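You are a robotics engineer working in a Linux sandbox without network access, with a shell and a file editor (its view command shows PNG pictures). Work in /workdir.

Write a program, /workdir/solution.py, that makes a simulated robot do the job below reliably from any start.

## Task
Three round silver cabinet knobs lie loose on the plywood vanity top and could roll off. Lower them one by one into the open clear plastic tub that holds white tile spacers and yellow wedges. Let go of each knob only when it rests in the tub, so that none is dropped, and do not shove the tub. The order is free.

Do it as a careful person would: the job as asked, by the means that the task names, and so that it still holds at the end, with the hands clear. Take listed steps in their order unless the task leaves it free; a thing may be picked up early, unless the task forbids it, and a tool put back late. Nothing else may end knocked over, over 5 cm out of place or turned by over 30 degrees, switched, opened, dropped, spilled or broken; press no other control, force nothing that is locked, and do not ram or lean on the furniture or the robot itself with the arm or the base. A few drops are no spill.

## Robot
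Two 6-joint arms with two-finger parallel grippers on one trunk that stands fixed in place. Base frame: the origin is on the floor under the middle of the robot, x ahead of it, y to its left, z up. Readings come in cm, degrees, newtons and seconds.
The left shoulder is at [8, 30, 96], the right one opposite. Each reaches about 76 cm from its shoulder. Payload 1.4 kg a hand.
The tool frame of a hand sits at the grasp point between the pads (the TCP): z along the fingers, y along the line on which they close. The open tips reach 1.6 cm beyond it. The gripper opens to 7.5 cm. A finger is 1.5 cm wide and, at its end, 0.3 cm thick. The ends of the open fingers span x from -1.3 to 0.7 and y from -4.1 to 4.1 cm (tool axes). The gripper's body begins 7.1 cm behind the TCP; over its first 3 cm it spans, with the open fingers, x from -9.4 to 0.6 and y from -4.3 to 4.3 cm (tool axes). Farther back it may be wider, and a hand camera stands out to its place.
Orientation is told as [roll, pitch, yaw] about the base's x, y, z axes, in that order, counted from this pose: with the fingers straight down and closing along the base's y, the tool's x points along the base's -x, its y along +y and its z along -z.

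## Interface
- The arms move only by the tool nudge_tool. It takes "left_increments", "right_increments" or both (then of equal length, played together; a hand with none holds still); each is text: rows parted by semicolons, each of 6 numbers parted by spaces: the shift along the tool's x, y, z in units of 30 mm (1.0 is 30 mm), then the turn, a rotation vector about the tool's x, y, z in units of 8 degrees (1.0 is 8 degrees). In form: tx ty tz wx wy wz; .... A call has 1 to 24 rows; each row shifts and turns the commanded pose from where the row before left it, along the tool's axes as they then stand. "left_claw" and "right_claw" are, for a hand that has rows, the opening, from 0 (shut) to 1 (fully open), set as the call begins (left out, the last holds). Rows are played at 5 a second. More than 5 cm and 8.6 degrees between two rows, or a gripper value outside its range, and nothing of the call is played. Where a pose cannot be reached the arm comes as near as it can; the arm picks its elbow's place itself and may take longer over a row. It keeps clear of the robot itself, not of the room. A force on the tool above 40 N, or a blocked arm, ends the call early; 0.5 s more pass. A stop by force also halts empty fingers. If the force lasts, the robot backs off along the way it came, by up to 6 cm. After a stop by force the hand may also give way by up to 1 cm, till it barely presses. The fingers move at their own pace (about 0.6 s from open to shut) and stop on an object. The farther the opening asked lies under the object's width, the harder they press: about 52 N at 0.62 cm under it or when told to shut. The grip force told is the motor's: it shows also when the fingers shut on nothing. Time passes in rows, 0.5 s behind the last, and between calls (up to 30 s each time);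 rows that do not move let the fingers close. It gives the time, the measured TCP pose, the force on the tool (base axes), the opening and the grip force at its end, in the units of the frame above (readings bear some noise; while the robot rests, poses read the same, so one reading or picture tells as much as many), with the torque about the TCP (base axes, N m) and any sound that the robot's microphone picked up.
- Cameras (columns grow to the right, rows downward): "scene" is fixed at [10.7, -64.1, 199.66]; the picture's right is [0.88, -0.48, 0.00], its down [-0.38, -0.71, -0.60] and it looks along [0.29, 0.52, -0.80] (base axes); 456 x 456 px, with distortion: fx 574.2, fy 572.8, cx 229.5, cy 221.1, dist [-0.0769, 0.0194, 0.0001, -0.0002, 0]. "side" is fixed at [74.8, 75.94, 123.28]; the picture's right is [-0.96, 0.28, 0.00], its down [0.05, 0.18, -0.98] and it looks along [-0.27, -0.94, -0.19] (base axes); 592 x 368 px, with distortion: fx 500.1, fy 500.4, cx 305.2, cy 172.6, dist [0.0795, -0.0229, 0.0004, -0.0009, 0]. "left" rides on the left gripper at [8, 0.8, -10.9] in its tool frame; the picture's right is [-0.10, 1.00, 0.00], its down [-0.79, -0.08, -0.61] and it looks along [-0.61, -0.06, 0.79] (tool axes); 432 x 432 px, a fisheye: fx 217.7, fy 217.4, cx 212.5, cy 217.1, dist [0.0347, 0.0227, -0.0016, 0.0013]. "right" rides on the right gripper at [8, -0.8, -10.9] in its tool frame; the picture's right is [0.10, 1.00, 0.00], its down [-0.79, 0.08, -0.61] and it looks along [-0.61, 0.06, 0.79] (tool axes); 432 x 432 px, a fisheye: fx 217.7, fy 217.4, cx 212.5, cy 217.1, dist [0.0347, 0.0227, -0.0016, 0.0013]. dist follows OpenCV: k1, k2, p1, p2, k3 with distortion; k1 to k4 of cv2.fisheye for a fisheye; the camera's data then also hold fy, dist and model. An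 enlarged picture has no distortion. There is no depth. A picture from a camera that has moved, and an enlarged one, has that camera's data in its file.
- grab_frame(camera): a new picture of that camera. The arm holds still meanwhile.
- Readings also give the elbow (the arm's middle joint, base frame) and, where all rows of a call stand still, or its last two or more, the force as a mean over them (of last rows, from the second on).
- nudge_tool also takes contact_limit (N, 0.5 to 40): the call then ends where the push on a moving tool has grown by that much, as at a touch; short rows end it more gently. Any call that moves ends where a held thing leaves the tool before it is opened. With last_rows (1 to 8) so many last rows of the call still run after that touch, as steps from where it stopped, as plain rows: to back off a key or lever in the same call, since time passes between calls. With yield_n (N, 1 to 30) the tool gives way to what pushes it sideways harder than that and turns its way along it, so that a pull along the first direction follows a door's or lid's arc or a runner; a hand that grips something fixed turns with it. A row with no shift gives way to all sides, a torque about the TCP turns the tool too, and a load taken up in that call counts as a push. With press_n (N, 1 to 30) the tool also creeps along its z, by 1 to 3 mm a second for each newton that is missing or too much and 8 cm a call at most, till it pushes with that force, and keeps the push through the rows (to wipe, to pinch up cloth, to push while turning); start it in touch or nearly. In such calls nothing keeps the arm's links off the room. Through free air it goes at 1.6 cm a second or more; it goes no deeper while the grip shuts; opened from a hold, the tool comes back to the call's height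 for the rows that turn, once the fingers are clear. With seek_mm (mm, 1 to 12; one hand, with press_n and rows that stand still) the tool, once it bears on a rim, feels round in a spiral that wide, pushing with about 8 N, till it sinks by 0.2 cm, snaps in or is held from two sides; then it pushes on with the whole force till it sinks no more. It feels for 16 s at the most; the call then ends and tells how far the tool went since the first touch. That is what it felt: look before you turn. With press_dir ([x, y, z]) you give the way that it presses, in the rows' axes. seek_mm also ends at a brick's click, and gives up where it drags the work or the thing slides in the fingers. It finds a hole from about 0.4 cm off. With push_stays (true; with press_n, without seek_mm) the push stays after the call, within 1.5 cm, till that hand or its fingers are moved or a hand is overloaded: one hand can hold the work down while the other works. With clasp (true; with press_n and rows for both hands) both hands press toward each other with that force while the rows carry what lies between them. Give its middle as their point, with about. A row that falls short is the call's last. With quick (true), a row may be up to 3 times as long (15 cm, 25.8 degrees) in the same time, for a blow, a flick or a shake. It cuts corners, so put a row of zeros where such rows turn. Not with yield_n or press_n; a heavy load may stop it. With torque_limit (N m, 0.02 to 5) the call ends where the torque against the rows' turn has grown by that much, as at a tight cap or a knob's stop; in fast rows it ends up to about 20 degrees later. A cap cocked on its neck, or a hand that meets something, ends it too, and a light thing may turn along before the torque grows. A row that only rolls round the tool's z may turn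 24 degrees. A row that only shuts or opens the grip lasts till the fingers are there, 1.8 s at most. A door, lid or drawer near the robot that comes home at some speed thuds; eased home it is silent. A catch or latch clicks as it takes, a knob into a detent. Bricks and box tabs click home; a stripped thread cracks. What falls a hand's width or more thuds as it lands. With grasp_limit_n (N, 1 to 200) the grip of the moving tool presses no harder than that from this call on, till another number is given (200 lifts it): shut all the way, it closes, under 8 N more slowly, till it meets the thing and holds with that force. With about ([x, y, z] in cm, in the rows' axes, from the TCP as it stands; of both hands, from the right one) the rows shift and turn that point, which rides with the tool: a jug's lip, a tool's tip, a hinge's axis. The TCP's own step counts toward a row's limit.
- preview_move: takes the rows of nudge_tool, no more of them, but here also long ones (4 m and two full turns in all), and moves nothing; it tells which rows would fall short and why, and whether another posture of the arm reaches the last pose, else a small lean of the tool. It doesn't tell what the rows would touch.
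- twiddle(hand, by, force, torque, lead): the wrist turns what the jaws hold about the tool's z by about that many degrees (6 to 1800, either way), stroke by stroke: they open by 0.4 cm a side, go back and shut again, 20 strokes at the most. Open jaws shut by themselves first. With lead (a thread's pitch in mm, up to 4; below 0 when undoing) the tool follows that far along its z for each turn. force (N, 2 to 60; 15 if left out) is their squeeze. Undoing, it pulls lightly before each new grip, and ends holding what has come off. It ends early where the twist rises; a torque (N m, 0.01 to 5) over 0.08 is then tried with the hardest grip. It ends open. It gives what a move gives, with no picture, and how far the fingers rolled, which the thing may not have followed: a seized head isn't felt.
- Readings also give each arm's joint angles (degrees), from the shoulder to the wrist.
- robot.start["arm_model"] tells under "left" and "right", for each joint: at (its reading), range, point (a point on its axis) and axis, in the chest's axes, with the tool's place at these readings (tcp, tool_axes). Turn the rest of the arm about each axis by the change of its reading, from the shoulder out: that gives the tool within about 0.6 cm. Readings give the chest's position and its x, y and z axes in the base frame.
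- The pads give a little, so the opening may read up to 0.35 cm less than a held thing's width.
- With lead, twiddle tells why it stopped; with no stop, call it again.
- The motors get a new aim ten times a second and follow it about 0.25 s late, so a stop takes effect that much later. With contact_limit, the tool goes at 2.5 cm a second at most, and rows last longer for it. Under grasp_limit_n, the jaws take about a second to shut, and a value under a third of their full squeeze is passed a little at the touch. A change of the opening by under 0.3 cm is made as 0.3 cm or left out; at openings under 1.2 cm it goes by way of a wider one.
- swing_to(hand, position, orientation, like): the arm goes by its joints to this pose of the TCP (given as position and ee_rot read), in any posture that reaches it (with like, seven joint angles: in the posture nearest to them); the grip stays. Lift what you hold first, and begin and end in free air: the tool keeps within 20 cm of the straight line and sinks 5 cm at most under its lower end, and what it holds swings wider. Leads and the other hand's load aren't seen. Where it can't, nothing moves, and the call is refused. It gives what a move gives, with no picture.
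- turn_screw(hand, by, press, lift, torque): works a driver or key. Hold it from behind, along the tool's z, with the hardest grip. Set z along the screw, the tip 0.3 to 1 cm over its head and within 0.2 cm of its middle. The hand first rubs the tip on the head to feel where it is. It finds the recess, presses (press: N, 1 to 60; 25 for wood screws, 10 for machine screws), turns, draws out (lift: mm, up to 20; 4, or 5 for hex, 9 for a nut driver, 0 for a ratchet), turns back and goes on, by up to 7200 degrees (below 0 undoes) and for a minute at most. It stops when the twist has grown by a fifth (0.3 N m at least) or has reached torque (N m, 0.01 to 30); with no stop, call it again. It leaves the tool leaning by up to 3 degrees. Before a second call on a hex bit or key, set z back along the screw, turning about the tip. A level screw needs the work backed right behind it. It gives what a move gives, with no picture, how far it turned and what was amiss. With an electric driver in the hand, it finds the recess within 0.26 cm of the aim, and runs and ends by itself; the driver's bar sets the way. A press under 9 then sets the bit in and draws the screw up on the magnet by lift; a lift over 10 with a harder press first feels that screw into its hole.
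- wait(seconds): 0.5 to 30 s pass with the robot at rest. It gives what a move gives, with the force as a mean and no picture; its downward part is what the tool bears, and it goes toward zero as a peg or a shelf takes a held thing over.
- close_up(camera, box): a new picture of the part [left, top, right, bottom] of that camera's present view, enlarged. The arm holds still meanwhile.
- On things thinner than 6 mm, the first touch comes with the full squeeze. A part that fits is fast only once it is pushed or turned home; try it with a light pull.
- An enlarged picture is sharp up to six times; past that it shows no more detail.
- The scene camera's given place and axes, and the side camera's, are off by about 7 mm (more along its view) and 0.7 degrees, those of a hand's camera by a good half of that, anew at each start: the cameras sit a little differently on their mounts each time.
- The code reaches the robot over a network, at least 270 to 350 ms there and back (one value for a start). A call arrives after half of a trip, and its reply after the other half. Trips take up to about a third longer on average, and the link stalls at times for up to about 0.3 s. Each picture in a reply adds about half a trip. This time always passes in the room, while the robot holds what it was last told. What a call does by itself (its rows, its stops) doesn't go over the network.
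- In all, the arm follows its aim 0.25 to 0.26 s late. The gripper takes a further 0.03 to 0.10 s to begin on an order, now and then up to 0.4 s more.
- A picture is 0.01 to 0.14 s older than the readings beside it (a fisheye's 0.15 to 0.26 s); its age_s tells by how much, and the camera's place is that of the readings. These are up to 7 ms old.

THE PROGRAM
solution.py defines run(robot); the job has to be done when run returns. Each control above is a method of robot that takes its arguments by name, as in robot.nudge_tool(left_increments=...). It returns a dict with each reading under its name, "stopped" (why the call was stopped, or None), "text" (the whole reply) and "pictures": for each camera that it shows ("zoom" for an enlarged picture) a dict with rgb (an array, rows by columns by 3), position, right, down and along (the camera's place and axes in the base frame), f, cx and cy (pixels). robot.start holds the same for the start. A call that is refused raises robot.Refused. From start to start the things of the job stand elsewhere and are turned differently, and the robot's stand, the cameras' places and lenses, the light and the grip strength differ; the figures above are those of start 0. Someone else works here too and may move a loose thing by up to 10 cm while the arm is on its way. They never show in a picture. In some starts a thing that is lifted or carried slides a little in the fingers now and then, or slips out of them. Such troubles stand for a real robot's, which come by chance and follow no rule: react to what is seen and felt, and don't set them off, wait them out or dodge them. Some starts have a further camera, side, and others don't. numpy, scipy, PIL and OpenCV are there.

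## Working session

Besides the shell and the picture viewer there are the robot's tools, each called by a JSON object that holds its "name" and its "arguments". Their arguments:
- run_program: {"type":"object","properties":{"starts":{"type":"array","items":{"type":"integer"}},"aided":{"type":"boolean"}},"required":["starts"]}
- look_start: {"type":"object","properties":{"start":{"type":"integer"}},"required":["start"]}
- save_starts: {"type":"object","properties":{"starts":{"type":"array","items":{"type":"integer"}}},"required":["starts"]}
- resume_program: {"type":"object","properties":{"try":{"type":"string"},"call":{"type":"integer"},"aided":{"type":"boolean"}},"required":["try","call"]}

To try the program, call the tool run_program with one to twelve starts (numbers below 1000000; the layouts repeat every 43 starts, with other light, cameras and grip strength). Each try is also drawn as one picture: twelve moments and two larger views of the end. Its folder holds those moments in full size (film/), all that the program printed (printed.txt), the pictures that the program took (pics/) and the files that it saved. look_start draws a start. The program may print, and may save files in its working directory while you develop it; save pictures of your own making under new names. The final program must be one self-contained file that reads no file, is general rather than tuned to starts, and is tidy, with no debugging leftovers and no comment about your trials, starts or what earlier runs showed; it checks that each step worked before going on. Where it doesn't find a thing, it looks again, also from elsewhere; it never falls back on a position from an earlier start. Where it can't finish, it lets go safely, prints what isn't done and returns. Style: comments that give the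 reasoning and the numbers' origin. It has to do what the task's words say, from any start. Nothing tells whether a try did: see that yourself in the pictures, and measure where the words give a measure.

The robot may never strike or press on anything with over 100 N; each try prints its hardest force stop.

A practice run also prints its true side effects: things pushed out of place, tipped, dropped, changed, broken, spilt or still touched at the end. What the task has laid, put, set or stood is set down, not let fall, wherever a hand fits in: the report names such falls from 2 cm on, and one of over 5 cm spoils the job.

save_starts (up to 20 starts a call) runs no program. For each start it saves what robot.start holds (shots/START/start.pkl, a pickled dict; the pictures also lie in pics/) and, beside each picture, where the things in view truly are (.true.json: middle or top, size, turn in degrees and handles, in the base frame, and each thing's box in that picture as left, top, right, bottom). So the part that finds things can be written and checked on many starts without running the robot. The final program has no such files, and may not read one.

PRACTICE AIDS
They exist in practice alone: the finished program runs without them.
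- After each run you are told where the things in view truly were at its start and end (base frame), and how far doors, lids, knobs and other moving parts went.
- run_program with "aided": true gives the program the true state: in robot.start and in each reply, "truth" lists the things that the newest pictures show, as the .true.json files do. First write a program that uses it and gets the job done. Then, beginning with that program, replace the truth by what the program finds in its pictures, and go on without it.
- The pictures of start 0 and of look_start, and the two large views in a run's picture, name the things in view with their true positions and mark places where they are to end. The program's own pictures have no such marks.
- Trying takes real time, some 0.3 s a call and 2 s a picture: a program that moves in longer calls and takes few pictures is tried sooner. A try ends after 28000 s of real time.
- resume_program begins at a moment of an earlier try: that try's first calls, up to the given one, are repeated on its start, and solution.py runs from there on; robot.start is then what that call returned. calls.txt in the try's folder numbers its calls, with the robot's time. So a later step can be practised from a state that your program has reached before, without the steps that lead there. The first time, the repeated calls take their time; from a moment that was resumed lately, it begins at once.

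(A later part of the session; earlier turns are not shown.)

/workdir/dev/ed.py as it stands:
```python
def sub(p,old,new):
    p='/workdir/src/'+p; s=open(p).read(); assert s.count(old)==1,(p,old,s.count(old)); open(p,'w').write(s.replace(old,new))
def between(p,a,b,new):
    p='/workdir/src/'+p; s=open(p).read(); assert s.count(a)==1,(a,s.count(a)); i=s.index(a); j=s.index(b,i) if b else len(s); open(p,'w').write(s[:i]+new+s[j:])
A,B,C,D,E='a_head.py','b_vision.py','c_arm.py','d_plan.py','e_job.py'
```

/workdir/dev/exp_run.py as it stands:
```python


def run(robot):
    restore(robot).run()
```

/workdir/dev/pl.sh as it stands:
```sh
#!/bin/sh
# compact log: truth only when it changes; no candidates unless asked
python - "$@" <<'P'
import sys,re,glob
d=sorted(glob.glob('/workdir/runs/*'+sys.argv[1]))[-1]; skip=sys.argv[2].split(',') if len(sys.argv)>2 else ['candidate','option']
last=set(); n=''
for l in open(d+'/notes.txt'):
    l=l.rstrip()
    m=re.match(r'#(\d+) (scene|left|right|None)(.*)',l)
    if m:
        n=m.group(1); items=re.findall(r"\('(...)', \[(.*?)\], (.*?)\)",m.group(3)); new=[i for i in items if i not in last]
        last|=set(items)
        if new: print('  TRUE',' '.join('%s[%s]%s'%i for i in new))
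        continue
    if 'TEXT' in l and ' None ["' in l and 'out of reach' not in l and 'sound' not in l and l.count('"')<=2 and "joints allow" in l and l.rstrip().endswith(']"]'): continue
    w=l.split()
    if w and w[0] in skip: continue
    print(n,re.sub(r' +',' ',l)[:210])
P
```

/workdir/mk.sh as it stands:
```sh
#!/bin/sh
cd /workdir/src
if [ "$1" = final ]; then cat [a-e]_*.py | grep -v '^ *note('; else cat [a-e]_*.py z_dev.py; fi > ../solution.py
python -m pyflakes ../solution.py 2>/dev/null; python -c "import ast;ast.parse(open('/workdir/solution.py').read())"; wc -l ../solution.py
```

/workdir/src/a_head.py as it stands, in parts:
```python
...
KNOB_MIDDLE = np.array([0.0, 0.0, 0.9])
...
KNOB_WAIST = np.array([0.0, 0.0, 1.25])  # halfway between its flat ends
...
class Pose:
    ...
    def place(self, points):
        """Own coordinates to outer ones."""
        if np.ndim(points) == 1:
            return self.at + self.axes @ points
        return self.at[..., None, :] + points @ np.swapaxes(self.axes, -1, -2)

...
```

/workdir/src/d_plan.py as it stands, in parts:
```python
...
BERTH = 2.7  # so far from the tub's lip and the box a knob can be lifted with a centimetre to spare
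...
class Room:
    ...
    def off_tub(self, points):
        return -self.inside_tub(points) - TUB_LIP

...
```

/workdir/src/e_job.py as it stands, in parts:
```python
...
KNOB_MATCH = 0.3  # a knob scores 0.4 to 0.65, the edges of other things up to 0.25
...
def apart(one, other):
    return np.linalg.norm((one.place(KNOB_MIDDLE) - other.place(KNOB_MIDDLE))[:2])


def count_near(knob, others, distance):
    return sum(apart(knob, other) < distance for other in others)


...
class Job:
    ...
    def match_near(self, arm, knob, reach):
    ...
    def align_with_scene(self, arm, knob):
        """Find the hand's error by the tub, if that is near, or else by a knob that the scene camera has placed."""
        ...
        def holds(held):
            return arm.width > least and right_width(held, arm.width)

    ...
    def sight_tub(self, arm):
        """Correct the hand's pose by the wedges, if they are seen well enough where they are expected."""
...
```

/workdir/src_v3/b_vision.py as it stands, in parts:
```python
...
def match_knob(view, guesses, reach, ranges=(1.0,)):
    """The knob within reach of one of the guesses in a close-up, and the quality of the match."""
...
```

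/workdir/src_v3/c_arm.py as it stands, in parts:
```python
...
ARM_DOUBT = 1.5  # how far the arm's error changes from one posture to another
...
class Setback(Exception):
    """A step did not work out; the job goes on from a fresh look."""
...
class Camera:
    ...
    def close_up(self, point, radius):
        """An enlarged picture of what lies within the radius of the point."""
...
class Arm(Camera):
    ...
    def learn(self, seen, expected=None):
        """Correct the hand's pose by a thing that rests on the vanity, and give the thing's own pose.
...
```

```bash
cd /workdir; dev/pl.sh 029_start18 via,lower,option,stayed,box | cut -c1-190 | head -120
```

```text
  TRUE cab[62.3, 1.4, 93.9]7 cle[59.9, 3.1, 93.5]110.0 cab[52.3, -0.7, 90.7]109 cab[44.1, 9.9, 90.9]0
3  tub scene <[60.46 1.19 89.6 ] yaw111 ax[0. 0.]> 0.47
4  candidate scene <[44.79 9.13 89.6 ] yaw0 ax[0. 0.]> 0.61
5  candidate scene <[ 78.65 -14.38 91.22] h-50 t69.4> 0.10
6  candidate scene <[77.24 -6.97 91.22] h100 t69.4> 0.06
7  candidate scene <[ 78.59 -24.2 91.22] h-150 t69.4> 0.08
8  candidate scene <[ 78.74 -20.01 91.22] h-139 t69.4> 0.02
9  candidate scene <[ 74.55 -28.97 91.22] h-90 t69.4> 0.13
10  candidate scene <[77.63 19.15 91.22] h-50 t69.4> 0.08
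11  candidate scene <[ 78.13 -37.38 91.22] h-98 t69.4> 0.19
12  candidate scene <[ 46.29 -36.11 91.22] h-160 t69.4> 0.13
13  candidate scene <[73.37 5.52 91.22] h-139 t69.4> 0.19
14  candidate scene <[52.45 -0.6 91.22] h-58 t69.4> 0.38
14  ways <[44.79 9.13 89.6 ] yaw0 ax[0. 0.]> [('left', None, 1.18), ('right', None, 1.31)]
14  ways <[52.45 -0.6 91.22] h-58 t69.4> [('left', None, -0.62), ('right', None, -0.74), ('left', 0, -inf), ('right', 0, -inf)]
14  task <[44.79 9.13 89.6 ] yaw0 ax[0. 0.]> right None [ 0.75 -0. 3.02] 0 62.58
14  task <[52.45 -0.6 91.22] h-58 t69.4> left None [-3.75 2.4 2.98] 0 61.91
14  pick right <[44.74 9.08 89.6 ] h45 t40.0> 2.50
14  pick right <[44.74 9.08 89.6 ] h45 t40.0> 2.50
18  sight right <[44.47 9.3 89.91] yaw0 ax[0.1 0.3]> 0.60 <[45.11 9.05 96. ] h45 t46.9>
18  learnt [ 0.59 -0.96 -0.13] [ 0.91 0.73 -0.97]
19  sight right <[44.77 9.1 89.63] yaw0 ax[0.1 0.1]> 0.60 <[45.43 8.85 95.71] h45 t47.1>
19  pick right <[44.73 9.06 89.6 ] h45 t40.0> 2.50
21  sight right <[44.78 9.11 89.61] yaw0 ax[0.1 0.1]> 0.59 <[44.94 9.3 93.09] h45 t43.8>
23  sight right <[44.7 9.05 89.6 ] yaw0 ax[0.3 0.4]> 0.56 <[44.81 9.23 91.47] h45 t41.9>
26  sight right <[44.78 9.19 89.57] yaw-0 ax[-0.2 -0.4]> 0.55 <[44.64 9.02 89.82] h45 t40.3>
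26  rim [-0.26 0.01 0.03] [-0.09 -0.11 0.25] [-0.22 0.01 -0.79]
26  shut 2.92
26  shut 2.88
  TRUE cab[44.1, 9.9, 92.4]1
31  held [-0.28 0. 0.01] 0.22 0.40 2.88
31  ways <[52.45 -0.6 91.22] h-58 t69.4> [('left', None, -0.62), ('right', None, -0.74), ('left', 0, -inf), ('right', 0, -inf)]
31  drop [ 0.75 -0. 3.02] <[59.3 2.5 92.94] h21 t44.5> <[ 59.21 2.44 100.72] h22 t51.7> 1.41
31 #32 TEXT 333.1 stopped in row 4 (right hand): the held thing left the tool; the commanded pose is now the measured one ['stopped in row 4 (right hand): the held thing left the tool; the c
31 >> Setback: a knob slipped out of the fingers.
  TRUE cab[44.1, 8.7, 90.8]0
37  tub scene <[60.46 1.19 89.6 ] yaw111 ax[0. 0.]> 0.46
38  candidate scene <[44.82 7.97 89.6 ] yaw-0 ax[ 0. -0.]> 0.62
39  candidate scene <[ 78.74 -14.31 91.22] h-60 t69.4> 0.11
40  candidate scene <[77.02 -5.45 91.22] h-68 t69.4> 0.10
41  candidate scene <[ 78.59 -24.62 91.22] h-152 t69.4> 0.08
42  candidate scene <[ 78.74 -17.61 91.22] h-139 t69.4> 0.02
43  candidate scene <[ 74.55 -28.95 91.22] h-90 t69.4> 0.13
44  candidate scene <[78.1 17.73 91.22] h109 t69.4> 0.07
45  candidate scene <[ 47.21 -35.88 91.22] h-130 t69.4> 0.16
46  candidate scene <[ 78.14 -37.39 91.22] h-98 t69.4> 0.18
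47  candidate scene <[73.35 5.52 91.22] h-139 t69.4> 0.19
48  candidate scene <[52.45 -0.6 91.22] h-58 t69.4> 0.39
48  ways <[44.82 7.97 89.6 ] yaw-0 ax[ 0. -0.]> [('left', None, 1.18), ('right', None, 1.29)]
48  ways <[52.45 -0.6 91.22] h-58 t69.4> [('left', None, -0.62), ('right', None, -0.74), ('left', 0, -inf), ('right', 0, -inf)]
48  task <[44.82 7.97 89.6 ] yaw-0 ax[ 0. -0.]> right None [ 0.75 -0. 3.02] 1 62.58
48  task <[52.45 -0.6 91.22] h-58 t69.4> left None [-3.75 2.4 2.98] 0 61.91
48  pick left <[53.23 -1.54 89.78] h19 t50.0> 0.03
52  tub sight <[60.59 1.17 88.9 ] yaw109 ax[1.1 3. ]> 0.48 <[59.71 1.85 89.6 ] yaw110 ax[0. 0.]> <[50.27 -3.16 99.09] h14 t53.2> 1.50
52  learnt [-0.39 -0.06 -0.25] [ 0.7 0.62 -0.51]
52  pick left <[53.23 -1.54 89.78] h19 t50.0> 0.06
54  tub sight <[59.9 2.07 89.71] yaw110 ax[-0.1 1.3]> 0.41 <[59.71 1.85 89.6 ] yaw109 ax[0. 0.]> <[50.48 -2.81 96.47] h14 t53.8> 0.38
54  learnt [-0.57 -0.4 -0.43] [0.11 0.39 0.33]
55  sight left <[51.13 -0.82 91.26] h-59 t71.5> 0.47 <[50.3 -3.15 96.28] h15 t53.9>
55  pick left <[51.9 -1.78 89.78] h18 t50.0> -0.09
57  sight left <[51.05 -0.77 91.21] h-60 t71.9> 0.48 <[51.08 -2.38 93.94] h15 t52.7>
  TRUE cab[62.4, 1.4, 93.9]7
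60  sight left <[51. -0.77 91.16] h-60 t71.5> 0.42 <[51.84 -1.75 91.81] h17 t51.3>
64  sight left <[50.87 -0.83 91.17] h-60 t70.5> 0.36 <[51.79 -1.74 89.85] h18 t50.3>
64  rim [-0.45 0. -0.82] [0.16 0.05 0.12] [-0.05 0.61 -1.18]
64  shut 2.95
64  shut 2.92
  TRUE cab[50.5, -1.4, 92.6]107
69  held [-0.56 -0.09 -0.82] 2.55 0.40 2.92
69  ways <[44.82 7.97 89.6 ] yaw-0 ax[ 0. -0.]> [('left', None, 1.03), ('right', None, 1.29)]
69  drop [-2.25 2.4 3.17] <[58.08 -1.57 93.11] h-78 t56.5> <[ 57.96 -1.52 100.74] h-74 t60.9> 0.97
  TRUE cab[55.6, 7.0, 101.8]108
74  held [-0.52 -0.08 -0.84] 0.93 0.46 2.92
75  tub sight <[59.82 1.72 89.73] yaw109 ax[-4. -0.9]> 0.44 <[59.71 1.85 89.6 ] yaw110 ax[0. 0.]> <[ 55.39 5.96 101.03] h-73 t60.5> 1.50
75  learnt [-0.06 -0.13 -0.31] [ 1.71 0.4 -2.49]
75  ways <[44.82 7.97 89.6 ] yaw-0 ax[ 0. -0.]> [('left', None, 1.09), ('right', None, 1.28)]
75  drop [-1.5 1.6 3.07] <[58.54 -0.52 92.98] h-78 t50.5> <[ 58.44 -0.48 100.71] h-73 t55.0> 1.29
  TRUE cab[57.9, 0.4, 101.5]112
78  tub sight <[59.7 1.76 89.7 ] yaw110 ax[-0.7 0.5]> 0.45 <[59.71 1.85 89.6 ] yaw109 ax[0. 0.]> <[ 58.13 -0.67 100.98] h-73 t55.2> 0.72
78  learnt [ 0.07 -0.12 -0.41] [ 2.05 0.94 -2.85]
78  drop [-1.5 1.6 3.07] <[58.55 -0.53 92.98] h-78 t50.5> <[ 58.45 -0.48 100.71] h-73 t55.0> 1.35
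  TRUE cab[58.0, 0.4, 99.0]110
82  tub sight <[59.78 2.14 89.61] yaw110 ax[ 0. -0.1]> 0.34 <[59.71 1.85 89.6 ] yaw110 ax[0. 0.]> <[58.48 -0.45 98.29] h-74 t53.4> 0.00
82  learnt [-0.01 -0.4 -0.42] [ 2.04 0.82 -2.85]
  TRUE cab[58.1, 0.6, 96.9]109
  TRUE cab[58.1, 0.6, 96.9]108
85  tub sight <[59.75 1.72 89.55] yaw110 ax[-0.3 0.4]> 0.38 <[59.71 1.85 89.6 ] yaw110 ax[0. 0.]> <[58.49 -0.46 96.12] h-76 t52.0> 0.00
85  learnt [-0.02 -0.3 -0.37] [ 2.18 1.18 -2.99]
86  held [-0.48 -0.07 -0.87] 1.18 0.39 2.88
  TRUE cab[58.3, 0.6, 93.6]109
100  stowed <[59.8 0.2 94.29] h-157 t73.2> <[59.59 0.25 94.26] h-154 t70.9> 0.50
101  look 0
106  tub scene <[60.64 0.73 89.6 ] yaw111 ax[0. 0.]> 0.45
107  candidate scene <[44.82 7.97 89.6 ] yaw-0 ax[ 0. -0.]> 0.62
107  ways <[44.82 7.97 89.6 ] yaw-0 ax[ 0. -0.]> [('left', None, 0.07), ('right', None, 0.61)]
107  task <[44.82 7.97 89.6 ] yaw-0 ax[ 0. -0.]> right None [ 2.25 -0.8 3.22] 1 63.68
107  pick right <[44.8 7.9 89.6] h67 t40.0> 2.39
107  pick right <[44.8 7.9 89.6] h67 t40.0> 2.39
111  sight right <[44.8 8.03 89.61] yaw-0 ax[-0.5 -0.6]> 0.61 <[45.32 7.88 96.25] h63 t46.9>
111  learnt [ 0.66 -0.96 -0.15] [ 0.8 1.1 -0.88]
112  sight right <[44.83 7.98 89.6 ] yaw-0 ax[-0.1 -0.1]> 0.61 <[45.39 7.89 96.24] h63 t46.3>
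112  pick right <[44.79 7.9 89.6 ] h67 t40.0> 2.39
114  sight right <[44.82 7.98 89.63] yaw-0 ax[ 0.1 -0. ]> 0.65 <[45. 8.17 93.63] h65 t43.8>
116  sight right <[44.8 8. 89.61] yaw-0 ax[-0. -0.1]> 0.60 <[44.84 8.1 91.66] h66 t41.9>
119  sight right <[44.92 7.97 89.59] yaw-0 ax[-0.1 -0.3]> 0.59 <[44.75 7.86 89.77] h67 t40.1>
119  rim [-0.28 -0.11 -0.06] [-0.14 -0.05 0.18] [-0.22 0.07 -0.76]
119  shut 3.06
119  shut 3.02
  TRUE cab[44.0, 8.9, 92.5]2
124  held [-0.25 0. -0.08] 0.28 0.51 3.02
124  drop [ 2.25 -1.6 3.19] <[60.4 4.47 93.1 ] h41 t46.0> <[ 60.31 4.41 100.71] h40 t52.9> 0.75
  TRUE cab[52.6, 0.0, 102.5]14
127  held [-0.22 -0.01 -0.11] 0.35 0.31 3.02
128  tub sight <[60.75 2.03 88.88] yaw111 ax[1.9 0.8]> 0.37 <[59.71 1.85 89.6 ] yaw110 ax[0. 0.]> <[ 53.73 -0.97 101.3 ] h40 t53.1> 1.50
128  learnt [-0.71 -1.27 0.31] [ 1.17 -0.07 -1.35]
128  drop [ 2.25 -0. 3.21] <[58.89 3.95 93.15] h31 t47.5> <[ 58.79 3.89 100.74] h31 t54.6> 0.60
  TRUE cab[59.4, 4.6, 101.6]14
130  tub sight <[59.27 1.69 89.78] yaw111 ax[0.1 0.8]> 0.47 <[59.71 1.85 89.6 ] yaw111 ax[0. 0.]> <[ 59. 3.5 101.02] h31 t54.7> 0.83
130  learnt [-0.29 -1.24 0.15] [ 0.87 -0.46 -0.94]
130  drop [ 2.25 -0. 3.21] <[58.9 3.95 93.15] h31 t47.5> <[ 58.8 3.89 100.74] h31 t54.6> 0.60
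```

View /workdir/runs/029_start18/film.png

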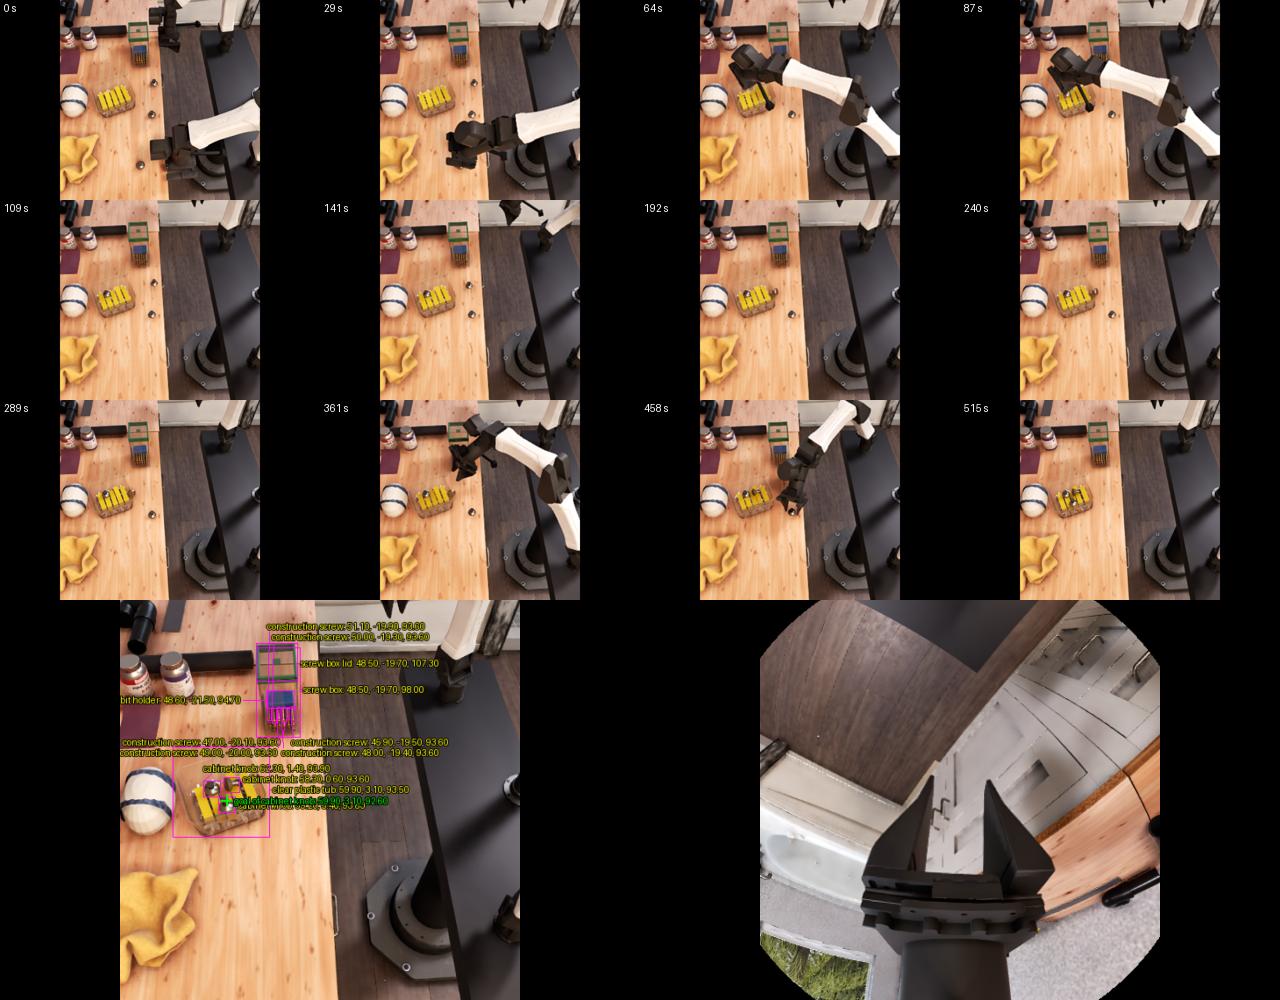

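```bash
cd /workdir/dev && python mkexp.py 028_start18 115 exp_run.py
```

```text
Setback: a knob slipped out of the fingers.
Setback: a knob slipped out of the fingers.
8824 dict_keys(['tub', 'box', 'loose', 'stowed'])
```

{"name": "resume_program", "arguments": {"try": "028_start18", "call": 115, "aided": true}}

```text
start 18: the program ran to its end; ended at 375 s after 136 calls; force stops 0; side effects: none; picture: runs/030_start18/film.png
truly, at the start (base frame, cm): cabinet knob middle [48.8, 29.8, 90.8], turned 71.0 degrees; clear plastic tub middle [58.9, 2.8, 93.5], turned 111.0 degrees; cabinet knob middle [42.8, -5.6, 90.8], turned 133.0 degrees; cabinet knob middle [44.2, 9.8, 90.8], turned -16.0 degrees; construction screw middle [45.9, -19.5, 90.4], turned -88.0 degrees; construction screw middle [45.9, -19.5, 91.2], turned 92.0 degrees; construction screw middle [45.9, -19.5, 92.0], turned -88.0 degrees; construction screw middle [45.9, -19.5, 92.8], turned 91.0 degrees; construction screw middle [47.0, -20.1, 90.4], turned 92.0 degrees; construction screw middle [45.9, -19.5, 93.6], turned -88.0 degrees; construction screw middle [47.0, -20.1, 91.2], turned -88.0 degrees; construction screw middle [47.0, -20.1, 92.0], turned 92.0 degrees; construction screw middle [47.0, -20.1, 92.8], turned -88.0 degrees; construction screw middle [47.0, -20.1, 93.6], turned 91.0 degrees; construction screw middle [48.0, -19.4, 90.4], turned -89.0 degrees; construction screw middle [48.0, -19.4, 91.2], turned 92.0 degrees
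truly, at the end (base frame, cm): cabinet knob middle [62.4, 1.5, 93.9], turned 22.0 degrees; clear plastic tub middle [59.4, 3.0, 93.5], turned 110.0 degrees; cabinet knob middle [59.6, 3.7, 93.5], turned 129.0 degrees; cabinet knob middle [58.1, -0.8, 93.9], turned -63.0 degrees; construction screw middle [45.9, -19.5, 93.6], turned -88.0 degrees; construction screw middle [47.0, -20.1, 93.6], turned 91.0 degrees; bit holder middle [48.6, -21.5, 94.7], turned -88.0 degrees; construction screw middle [48.0, -19.4, 93.6], turned -89.0 degrees; screw box middle [48.5, -19.7, 98.0], turned -88.0 degrees; construction screw middle [49.0, -20.0, 93.6], turned 92.0 degrees; screw box lid middle [48.5, -19.7, 107.3], turned to -0.0 degrees (shut 0.0, open 168.0); construction screw middle [50.0, -19.3, 93.6], turned -88.0 degrees; construction screw middle [51.1, -19.9, 93.6], turned 92.0 degrees
truly, parts that move: left chest top drawer slides from 0 (shut) to 412 (open) mm: 0 at the start, 0 to 0 on the way, 0 at the end; screw box lid turns from 0 (shut) to 168 (open) degrees: -0 at the start, -0 to -0 on the way, -0 at the end
3 of 3 knobs were set down in the tub.
```

```bash
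cd /workdir; dev/pl.sh 030_start18 via,lower,option,stayed,box,candidate | cut -c1-190 | grep -n "cle\[\|pick\|rim\|shut\|held\|Setback\|task" | head -70
```

```text
1:  TRUE cab[62.0, 1.3, 93.9]7 cle[58.9, 2.8, 93.5]111.0 cab[51.1, -1.0, 90.7]109 cab[44.2, 9.8, 90.8]0
5:8  task <[44.9 9.07 89.6 ] yaw-0 ax[ 0. -0.]> right None [ 0.75 -0. 3.02] 0 62.58
6:8  task <[50.68 -1.72 91.22] h-8 t69.4> right None [ 2.25 -4. 3.27] 0 66.81
7:8  pick right <[51.22 -1.71 90.08] h17 t50.0> 0.09
10:12  pick right <[51.22 -1.71 90.08] h17 t50.0> 0.04
14:15  pick right <[50.13 -2.24 90.08] h3 t50.0> 0.59
16:17  pick right <[50.09 -2.12 90.08] h3 t50.0> 0.53
17:  TRUE cab[62.4, 1.5, 93.9]7 cle[59.4, 3.0, 93.5]110.0
21:24  rim [-0.43 -0.09 -0.69] [0.07 0.1 0.22] [-0.02 0.08 -0.53]
22:24  shut 2.84
23:24  shut 2.81
25:29  held [-0.42 -0.03 -0.71] 2.52 0.41 2.81
29:33  held [-0.46 0.01 -0.71] 1.84 0.42 2.74
44:42  held [-0.45 0.01 -0.72] 0.72 0.39 2.74
50:64  task <[44.9 9.07 89.6 ] yaw0 ax[0. 0.]> left None [-3. 2.4 3.26] 0 61.34
51:64  pick left <[44.84 9.11 89.6 ] h-28 t40.0> 2.50
52:64  pick left <[44.84 9.11 89.6 ] h-28 t40.0> 2.50
56:69  pick left <[44.87 9.12 89.6 ] h-28 t40.0> 2.50
60:79  rim [-0.48 -0.04 0.12] [-0.3 0.21 0.18] [-0.14 0.4 -0.77]
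63:90  rim [-0.14 -0.02 -0.18] [ 0.08 -0.02 0.17] [-0.61 0.56 -1. ]
64:90  shut 2.99
65:90  shut 2.95
67:95  held [-0.16 0.03 -0.2 ] 0.19 0.44 2.95
70:99  held [-0.15 0.03 -0.2 ] 0.20 0.38 2.92
84:111  held [-0.13 0.03 -0.21] 0.58 0.37 2.92
```

```bash
cd /workdir; dev/pl.sh 030_start18 lower,option,stayed,box,candidate | cut -c1-220 | head -40; grep -n "^#1[5-9]\|^#2[0-4]" runs/030_start18/notes.txt | cut -c1-250; sed -n 125,142p runs/030_start18/calls.txt
```

```text
  TRUE cab[62.0, 1.3, 93.9]7 cle[58.9, 2.8, 93.5]111.0 cab[51.1, -1.0, 90.7]109 cab[44.2, 9.8, 90.8]0
3  tub scene <[60.17 0.62 89.6 ] yaw111 ax[0. 0.]> 0.53
8  ways <[44.9 9.07 89.6 ] yaw-0 ax[ 0. -0.]> [('left', None, 1.18), ('right', None, 1.3)]
8  ways <[50.68 -1.72 91.22] h-8 t69.4> [('left', None, -0.73), ('right', None, -0.55), ('left', 1, -0.77), ('right', 1, -1.04)]
8  task <[44.9 9.07 89.6 ] yaw-0 ax[ 0. -0.]> right None [ 0.75 -0. 3.02] 0 62.58
8  task <[50.68 -1.72 91.22] h-8 t69.4> right None [ 2.25 -4. 3.27] 0 66.81
8  pick right <[51.22 -1.71 90.08] h17 t50.0> 0.09
8  via right <[41.11 -7.6 99.08] h19 t56.4>
8  via right <[49.54 -2.22 99.08] h19 t56.4>
12  tub sight <[60.7 1.93 89.05] yaw111 ax[1.7 1.3]> 0.39 <[59.71 1.85 89.6 ] yaw110 ax[0. 0.]> <[49.43 -2.16 99.82] h19 t57.2> 1.50
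12  learnt [-0.82 -1.28 0.29] [ 0.51 -0.95 -0.55]
12  pick right <[51.22 -1.71 90.08] h17 t50.0> 0.04
12  via right <[49.56 -2.24 96.08] h19 t56.4>
14  tub sight <[59.89 1.95 89.64] yaw111 ax[0.8 0.1]> 0.30 <[59.71 1.85 89.6 ] yaw111 ax[0. 0.]> <[49.34 -2.42 96.36] h19 t56.2> 0.42
14  learnt [-1.08 -1.38 0.13] [ 0.57 -1.56 -0.67]
15  sight right <[49.57 -2.19 91.19] h-9 t72.2> 0.50 <[49.09 -2.52 96.2 ] h19 t56.8>
15  pick right <[50.13 -2.24 90.08] h3 t50.0> 0.59
15  via right <[49.6 -2.33 96.08] h6 t55.6>
17  sight right <[49.54 -2.06 91.09] h-10 t69.9> 0.50 <[49.96 -2.38 96.49] h6 t56.0>
17  pick right <[50.09 -2.12 90.08] h3 t50.0> 0.53
  TRUE cab[62.4, 1.5, 93.9]7 cle[59.4, 3.0, 93.5]110.0
19  sight right <[49.35 -2.05 91.32] h-13 t69.8> 0.53 <[49.9 -2.21 93.38] h4 t53.0>
21  sight right <[49.3 -2.07 91.21] h-13 t69.5> 0.49 <[49.86 -2.13 91.65] h3 t51.3>
24  sight right <[49.22 -2.06 91.21] h-13 t69.1> 0.54 <[49.83 -2.04 90.3 ] h3 t50.0>
24  rim [-0.43 -0.09 -0.69] [0.07 0.1 0.22] [-0.02 0.08 -0.53]
24  shut 2.84
24  shut 2.81
  TRUE cab[51.1, -0.9, 92.4]108
29  held [-0.42 -0.03 -0.71] 2.52 0.41 2.81
29  ways <[44.9 9.07 89.6 ] yaw-0 ax[ 0. -0.]> [('left', None, 1.32), ('right', None, 1.11)]
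29  drop [ 0.75 -0. 3.02] <[59.21 2.66 93.38] h21 t49.0> <[ 59.08 2.57 101.16] h22 t56.2> 1.20
29  via right <[ 48.87 -9.8 101.16] h4 t51.4>
29  via right <[ 51.65 -0.42 101.16] h22 t56.2>
  TRUE cab[53.0, 0.7, 101.8]106
33  held [-0.46 0.01 -0.71] 1.84 0.42 2.74
34  tub sight <[59.38 2.05 89.62] yaw110 ax[-0.7 0.3]> 0.44 <[59.71 1.85 89.6 ] yaw111 ax[0. 0.]> <[ 51.75 -0.43 101.43] h22 t56.2> 1.50
34  learnt [-0.63 -1.61 0.25] [ 0.36 -1.1 -0.34]
34  ways <[44.9 9.07 89.6 ] yaw-0 ax[ 0. -0.]> [('left', None, 1.21), ('right', None, 1.16)]
34  drop [ 0.75 -0. 3.02] <[59.2 2.61 93.44] h21 t47.5> <[ 59.06 2.51 101.22] h22 t54.7> 1.25
34  via right <[ 59.06 2.51 101.22] h22 t54.7>
32:#15 right [('cab', [62.0, 1.3, 93.9], 7), ('cle', [58.9, 2.8, 93.5], 111.0), ('cab', [51.1, -1.0, 90.7], 109), ('cab', [44.2, 9.8, 90.8], 0)]
36:#17 right [('cab', [62.0, 1.3, 93.9], 7), ('cle', [58.9, 2.8, 93.5], 111.0), ('cab', [51.1, -1.0, 90.7], 109), ('cab', [44.2, 9.8, 90.8], 0)]
39:#19 right [('cab', [62.4, 1.5, 93.9], 7), ('cle', [59.4, 3.0, 93.5], 110.0), ('cab', [51.1, -1.0, 90.7], 109), ('cab', [44.2, 9.8, 90.8], 0)]
41:#21 right [('cab', [62.4, 1.5, 93.9], 7), ('cle', [59.4, 3.0, 93.5], 110.0), ('cab', [51.1, -1.0, 90.7], 109), ('cab', [44.2, 9.8, 90.8], 0)]
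43:#24 right [('cab', [62.4, 1.5, 93.9], 7), ('cle', [59.4, 3.0, 93.5], 110.0), ('cab', [51.1, -1.0, 90.7], 109), ('cab', [44.2, 9.8, 90.8], 0)]
125 205.2 s nudge_tool
126 206.8 s nudge_tool
127 207.1 s grab_frame
128 208.6 s nudge_tool
129 208.9 s grab_frame
130 209.4 s close_up
131 211.5 s nudge_tool
132 211.8 s close_up
133 213.8 s nudge_tool
134 214.2 s close_up
135 215.7 s nudge_tool
136 216.0 s close_up
137 217.5 s nudge_tool
138 218.5 s nudge_tool
139 218.9 s close_up
140 221.8 s nudge_tool
141 223.3 s nudge_tool
142 224.7 s nudge_tool
```

```bash
cd /workdir; cat dev/replay.py dev/sp.py; ls runs/030_start18/pics | head -30; dev/pl.sh 028_start18 lower,option,stayed,box,candidate | cut -c1-220 | grep "tub\|learnt" | head -30
```

```text
"""replay(run, upto, sol=None): run a solution against the logged replies; returns (module, job, frames) when call upto+1 is asked or hook fires"""
import pickle, glob, types, sys, os, numpy as np
np.set_printoptions(precision=2, suppress=True, linewidth=200)
class Stop(BaseException): pass
def load(path):
    src=open(path).read()
    src=src[:src.index('import pickle as _pickle')] if 'import pickle as _pickle' in src else src
    m=types.ModuleType('sol'); m.note=lambda *a:None; exec(compile(src,path,'exec'),m.__dict__); return m
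def rundir(run): return sorted(glob.glob('/workdir/runs/*'+run))[-1]
def calls(run): return [e for e in pickle.load(open(rundir(run)+'/log.pkl','rb')) if e[0]!='note']
class Mock:
    class Refused(Exception): pass
    def __init__(s,L,upto): s.L,s.n,s.upto,s.start=L,0,upto,L[0][2]
    def __getattr__(s,name):
        def call(**kw):
            if s.n>=s.upto or s.n+1>=len(s.L): raise Stop
            s.n+=1; assert s.L[s.n][0]==name,(s.n,name,s.L[s.n][0]); return s.L[s.n][2]
        return call
def replay(run,upto,sol=None,patch=None):
    m=load(sol or rundir(run)+'/solution.py'); r=Mock(calls(run),upto); job=m.Job(r)
    job.withdraw_=job.withdraw
    if patch: patch(m,job,r)
    try: job.run()
    except Stop: pass
    return m,job,r
from lib import *
import sys
def calls(run):
    d=sorted(glob.glob('/workdir/runs/*'+run))[-1]
    return [e for e in pickle.load(open(d+'/log.pkl','rb')) if e[0]!='note']
if __name__=='__main__':
    ims=[]; run=None
    for a in sys.argv[2:]:
        if 'start' in a: L=calls(a); run=a; continue
        for p in L[int(a)][2]['pictures'].values():
            im=cv2.resize(np.ascontiguousarray(p['rgb']),(480,480)); cv2.putText(im,run+' #'+a,(5,20),0,0.6,(0,255,0),2); ims.append(im)
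    save('a.png',tile(ims,int(sys.argv[1])))
142_scene.json
142_scene.png
143_zoom.json
143_zoom.png
144_zoom.json
144_zoom.png
145_zoom.json
145_zoom.png
146_zoom.json
146_zoom.png
147_zoom.json
147_zoom.png
148_zoom.json
148_zoom.png
149_zoom.json
149_zoom.png
154_right.json
154_right.png
156_right.json
156_right.png
157_zoom.json
157_zoom.png
160_zoom.json
160_zoom.png
162_zoom.json
162_zoom.png
164_zoom.json
164_zoom.png
167_zoom.json
167_zoom.png
11  tub scene <[59.71 1.85 89.6 ] yaw111 ax[0. 0.]> 0.63
17  learnt [ 0.64 -0.46 -0.59] [ 1.03 1.67 -1.16]
37  tub sight <[59.62 1.65 89.46] yaw110 ax[ 0.3 -2.2]> 0.54 <[59.71 1.85 89.6 ] yaw111 ax[0. 0.]> <[ 56.62 6.85 100.99] h-44 t51.2> 1.50
37  learnt [ 0.68 0.09 -0.52] [ 1.87 1.95 -2.36]
39  tub sight <[59.7 2.09 89.71] yaw110 ax[-0.3 -0. ]> 0.56 <[59.71 1.85 89.6 ] yaw110 ax[0. 0.]> <[ 62.41 0.82 101.13] h-45 t52.8> 0.90
39  learnt [ 0.74 -0.14 -0.64] [ 1.99 2.08 -2.5 ]
42  tub sight <[59.77 1.9 89.54] yaw110 ax[-0.1 0.3]> 0.55 <[59.71 1.85 89.6 ] yaw110 ax[0. 0.]> <[62.52 0.63 98.31] h-46 t50.3> 0.00
42  learnt [ 0.68 -0.22 -0.59] [ 1.93 2.3 -2.39]
44  tub sight <[59.72 1.95 89.62] yaw110 ax[0.3 0.1]> 0.51 <[59.71 1.85 89.6 ] yaw110 ax[0. 0.]> <[62.55 0.58 96.26] h-47 t48.3> 0.00
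44  learnt [ 0.65 -0.33 -0.6 ] [ 1.75 2.22 -2.2 ]
68  tub scene <[60.16 0.61 89.6 ] yaw111 ax[0. 0.]> 0.52
75  learnt [ 0.35 -0.96 0.07] [ 0.62 0.08 -0.68]
93  tub scene <[60.16 0.61 89.6 ] yaw111 ax[0. 0.]> 0.52
100  learnt [ 0.42 -1.02 0.06] [ 0.81 0.45 -0.88]
118  tub scene <[60.17 0.62 89.6 ] yaw111 ax[0. 0.]> 0.54
127  learnt [ 0.57 -0.95 -0.11] [ 0.9 0.59 -0.98]
150  tub scene <[60.18 0.62 89.6 ] yaw111 ax[0. 0.]> 0.54
159  learnt [ 0.52 -0.53 0.19] [ 0.98 0.97 -1.04]
161  learnt [ 0.28 -0.76 0.21] [ 0.98 0.97 -1.04]
181  tub scene <[60.46 1.19 89.6 ] yaw111 ax[0. 0.]> 0.48
248  tub scene <[60.46 1.19 89.6 ] yaw111 ax[0. 0.]> 0.47
280  learnt [ 0.6 -0.97 -0.14] [ 0.93 0.71 -1. ]
312  tub scene <[60.46 1.19 89.6 ] yaw111 ax[0. 0.]> 0.47
326  learnt [ 0.58 -0.85 -0.13] [ 1. 0.92 -1.05]
345  tub sight <[60.72 2.29 89.13] yaw111 ax[1.5 0.9]> 0.44 <[59.71 1.85 89.6 ] yaw110 ax[0. 0.]> <[ 52.79 -0.56 100.39] h31 t52.4> 1.50
345  learnt [-0.67 -1.42 0.18] [ 1. -0.48 -1.09]
348  tub sight <[59.53 1.3 89.72] yaw111 ax[0.1 0.5]> 0.49 <[59.71 1.85 89.6 ] yaw111 ax[0. 0.]> <[ 59.83 3.83 100.9 ] h31 t55.8> 0.96
348  learnt [-0.5 -0.94 0.08] [ 0.84 -0.73 -0.86]
351  tub sight <[59.67 1.97 89.53] yaw112 ax[ 0.1 -0.1]> 0.39 <[59.71 1.85 89.6 ] yaw111 ax[0. 0.]> <[59.79 3.7 97.86] h31 t53.3> 0.00
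351  learnt [-0.48 -1.06 0.14] [ 0.89 -0.8 -0.93]
```

```bash
cd /workdir/dev; python sp.py 3 028_start18 11 68 118 030_start18 3 12 14
```

```text
(no output)
```

View /workdir/v/a.png

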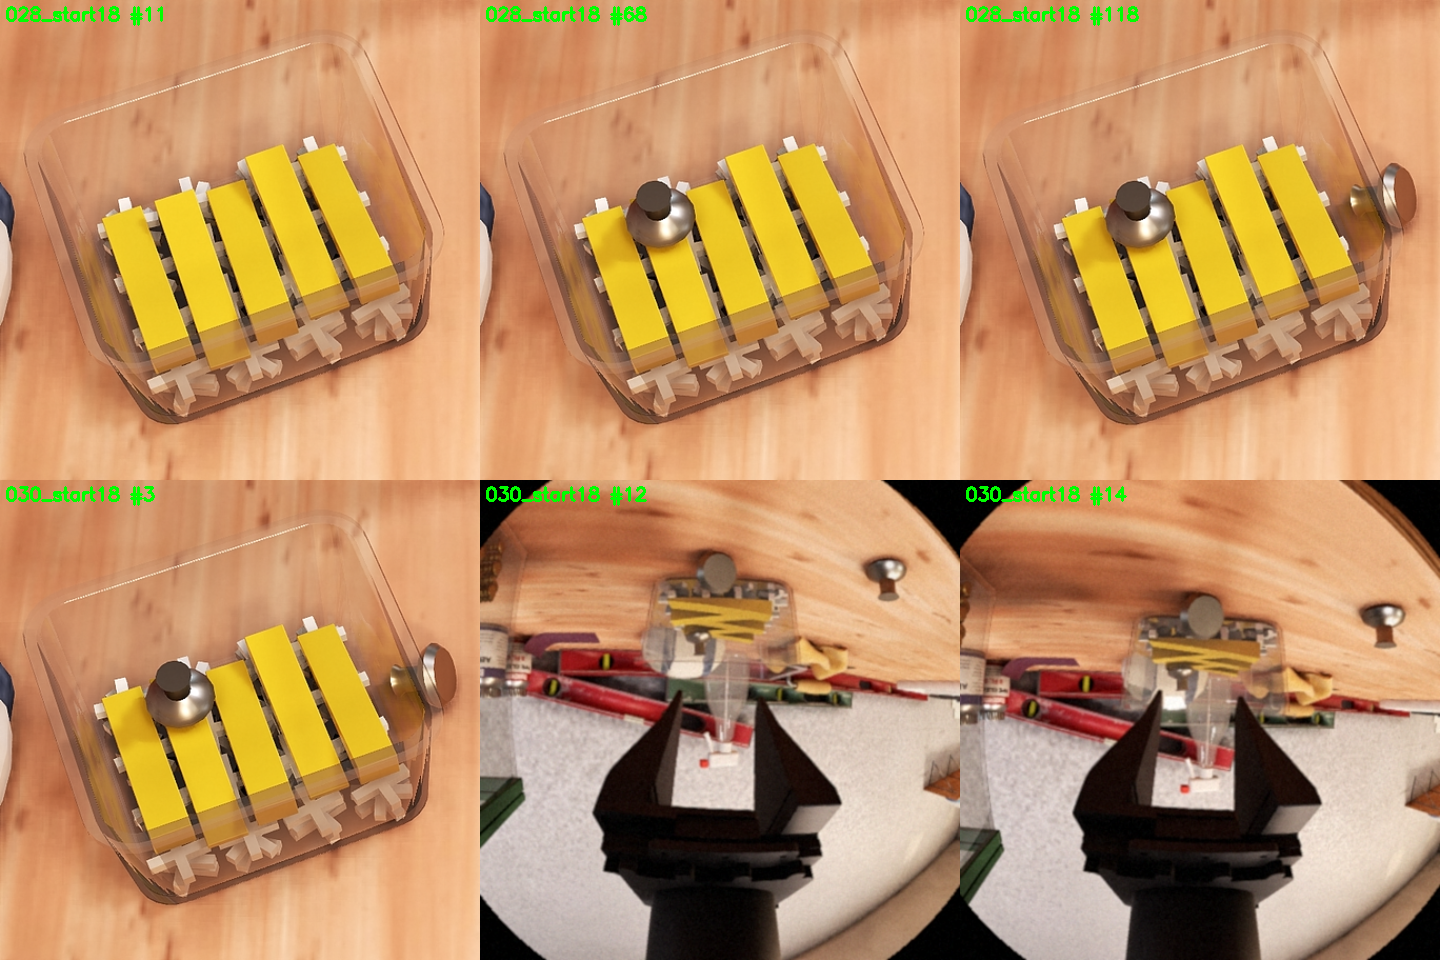

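```bash
cd /workdir/dev; cat > /tmp/e1.py <<'P'
import sys; sys.path.insert(0,'/workdir/dev')
from ed import *
between(E,'    def align_with_scene(self, arm, knob):','        arm.learn(seen, nearest)','''    def align_with_scene(self, arm, knob):
        """Find the hand's error by a knob that the scene camera has placed, or by the tub if that is near."""
        by_tub = self.room.off_tub(knob.at) < BERTH + 1 and self.sight_tub(arm)
        if knob in self.hidden:
            return
        seen = self.match_near(arm, knob, arm.doubt + 2 * by_tub + 1)
        nearest = min(self.room.loose, key=lambda other: apart(other, seen))
        if by_tub:
            # Seen flat through the wall, the wedges' range is a centimetre in doubt: the smaller gap holds.
            if self.room.off_tub(seen.place(KNOB_WAIST)) < self.room.off_tub(nearest.place(KNOB_WAIST)):
                return
            arm.doubt = ARM_DOUBT
        if apart(nearest, seen) > 2 and count_near(knob, self.visits, 1) == 1:
            # So great an error may as well be a knob that has been moved since.
            if match_knob(self.scene.close_up(nearest.place(KNOB_MIDDLE), 7), [nearest], 0.5)[1] < KNOB_MATCH:
                raise Setback("the knob may have been moved")
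''')
P
python /tmp/e1.py; python mkexp.py 028_start18 115 exp_run.py
```

```text
Setback: a knob slipped out of the fingers.
Setback: a knob slipped out of the fingers.
8824 dict_keys(['tub', 'box', 'loose', 'stowed'])
```

{"name": "resume_program", "arguments": {"try": "028_start18", "call": 115, "aided": true}}

```text
start 18: the program ran to its end; ended at 381 s after 140 calls; force stops 0; side effects: none; picture: runs/031_start18/film.png
truly, at the start (base frame, cm): cabinet knob middle [48.8, 29.8, 90.8], turned 71.0 degrees; clear plastic tub middle [58.9, 2.8, 93.5], turned 111.0 degrees; cabinet knob middle [42.8, -5.6, 90.8], turned 133.0 degrees; cabinet knob middle [44.2, 9.8, 90.8], turned -16.0 degrees; construction screw middle [45.9, -19.5, 90.4], turned -88.0 degrees; construction screw middle [45.9, -19.5, 91.2], turned 92.0 degrees; construction screw middle [45.9, -19.5, 92.0], turned -88.0 degrees; construction screw middle [45.9, -19.5, 92.8], turned 91.0 degrees; construction screw middle [47.0, -20.1, 90.4], turned 92.0 degrees; construction screw middle [45.9, -19.5, 93.6], turned -88.0 degrees; construction screw middle [47.0, -20.1, 91.2], turned -88.0 degrees; construction screw middle [47.0, -20.1, 92.0], turned 92.0 degrees; construction screw middle [47.0, -20.1, 92.8], turned -88.0 degrees; construction screw middle [47.0, -20.1, 93.6], turned 91.0 degrees; construction screw middle [48.0, -19.4, 90.4], turned -89.0 degrees; construction screw middle [48.0, -19.4, 91.2], turned 92.0 degrees
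truly, at the end (base frame, cm): cabinet knob middle [62.0, 1.3, 93.9], turned 23.0 degrees; clear plastic tub middle [58.9, 2.8, 93.5], turned 111.0 degrees; cabinet knob middle [60.2, 4.4, 93.5], turned 141.0 degrees; cabinet knob middle [58.0, -0.9, 93.9], turned -61.0 degrees; construction screw middle [45.9, -19.5, 93.6], turned -88.0 degrees; construction screw middle [47.0, -20.1, 93.6], turned 91.0 degrees; bit holder middle [48.6, -21.5, 94.7], turned -88.0 degrees; screw box middle [48.5, -19.7, 98.0], turned -88.0 degrees; construction screw middle [48.0, -19.4, 93.6], turned -89.0 degrees; construction screw middle [49.0, -20.0, 93.6], turned 92.0 degrees; screw box lid middle [48.5, -19.7, 107.3], turned to -0.0 degrees (shut 0.0, open 168.0); construction screw middle [50.0, -19.3, 93.6], turned -88.0 degrees
truly, parts that move: screw box lid turns from 0 (shut) to 168 (open) degrees: -0 at the start, -0 to -0 on the way, -0 at the end
3 of 3 knobs were set down in the tub.
```

```bash
cd /workdir; dev/pl.sh 031_start18 lower,option,stayed,box,candidate | cut -c1-220 | head -36
```

```text
  TRUE cab[62.0, 1.3, 93.9]7 cle[58.9, 2.8, 93.5]111.0 cab[51.1, -1.0, 90.7]109 cab[44.2, 9.8, 90.8]0
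3  tub scene <[60.17 0.62 89.6 ] yaw111 ax[0. 0.]> 0.54
7  ways <[44.9 9.07 89.6 ] yaw0 ax[0. 0.]> [('left', None, 1.18), ('right', None, 1.3)]
7  ways <[50.68 -1.72 91.22] h-8 t69.4> [('left', None, -0.73), ('right', None, -0.55), ('left', 1, -0.77), ('right', 1, -1.04)]
7  task <[44.9 9.07 89.6 ] yaw0 ax[0. 0.]> right None [ 0.75 -0. 3.02] 0 62.58
7  task <[50.68 -1.72 91.22] h-8 t69.4> right None [ 2.25 -4. 3.27] 0 66.81
7  pick right <[51.22 -1.71 90.08] h17 t50.0> 0.09
7  via right <[41.11 -7.6 99.08] h19 t56.4>
7  via right <[49.54 -2.22 99.08] h19 t56.4>
11  tub sight <[60.73 1.95 89. ] yaw111 ax[1.8 1.3]> 0.39 <[59.71 1.85 89.6 ] yaw110 ax[0. 0.]> <[49.44 -2.17 99.75] h19 t57.0> 1.50
11  learnt [-0.86 -1.3 0.32] [ 0.51 -1.02 -0.55]
12  sight right <[49.87 -2.11 91.34] h-9 t70.4> 0.45 <[ 48.16 -2.46 100.01] h19 t58.7>
12  learnt [-0.06 -0.89 0.2 ] [ 0.51 -1.02 -0.55]
12  pick right <[51.22 -1.71 90.08] h17 t50.0> 0.04
12  via right <[49.56 -2.25 96.08] h19 t56.4>
14  tub sight <[60.65 2.3 89.55] yaw111 ax[0.6 0.1]> 0.33 <[59.71 1.85 89.6 ] yaw111 ax[0. 0.]> <[49.56 -2.2 96.81] h19 t56.8> 0.39
14  learnt [-1.06 -1.35 0.16] [ 0.51 -1.49 -0.59]
15  sight right <[49.61 -2.15 91.22] h-9 t72.1> 0.49 <[48.56 -2.66 96.76] h19 t57.3>
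15  learnt [-0. -0.9 0.16] [ 0.51 -1.49 -0.59]
16  sight right <[50.65 -1.72 91.23] h-8 t71.0> 0.48 <[49.62 -2.22 96.75] h19 t57.3>
16  pick right <[51.2 -1.72 90.08] h17 t50.0> -0.02
18  sight right <[50.52 -1.76 91.24] h-8 t70.5> 0.43 <[50.34 -2.08 93.5 ] h18 t53.8>
20  sight right <[50.49 -1.75 91.18] h-8 t70.9> 0.46 <[51.18 -1.64 91.71] h18 t51.8>
23  sight right <[50.5 -1.76 91.21] h-8 t70.6> 0.46 <[51.08 -1.72 90.29] h18 t50.2>
23  rim [-0.45 -0.02 -0.67] [0.04 0.04 0.23] [-0.1 -0.15 -0.77]
23  shut 2.84
23  shut 2.81
  TRUE cab[49.9, -1.9, 91.9]109
28  held [-0.46 0.04 -0.74] 1.42 0.40 2.81
28  ways <[44.9 9.07 89.6 ] yaw0 ax[0. 0.]> [('left', None, 1.26), ('right', None, 1.26)]
28  drop [ 1.5 -0.8 3.12] <[59.69 3.57 93.42] h31 t47.5> <[ 59.56 3.49 101.1 ] h31 t54.7> 1.33
28  via right <[ 49.44 -2.61 103.56] h21 t64.5>
28  via right <[ 52.69 -0.61 101.1 ] h31 t54.7>
  TRUE cab[52.6, 0.3, 101.6]106
32  held [-0.45 0.03 -0.75] 1.17 0.40 2.81
33  tub sight <[60.02 2.2 89.65] yaw111 ax[-0.4 -0.2]> 0.40 <[59.71 1.85 89.6 ] yaw111 ax[0. 0.]> <[ 52.58 -0.58 101.22] h31 t54.3> 1.50
```

```bash
cd /workdir; ./mk.sh; rm -rf src_v4; cp -r src src_v4
```

```text
1681 ../solution.py
```

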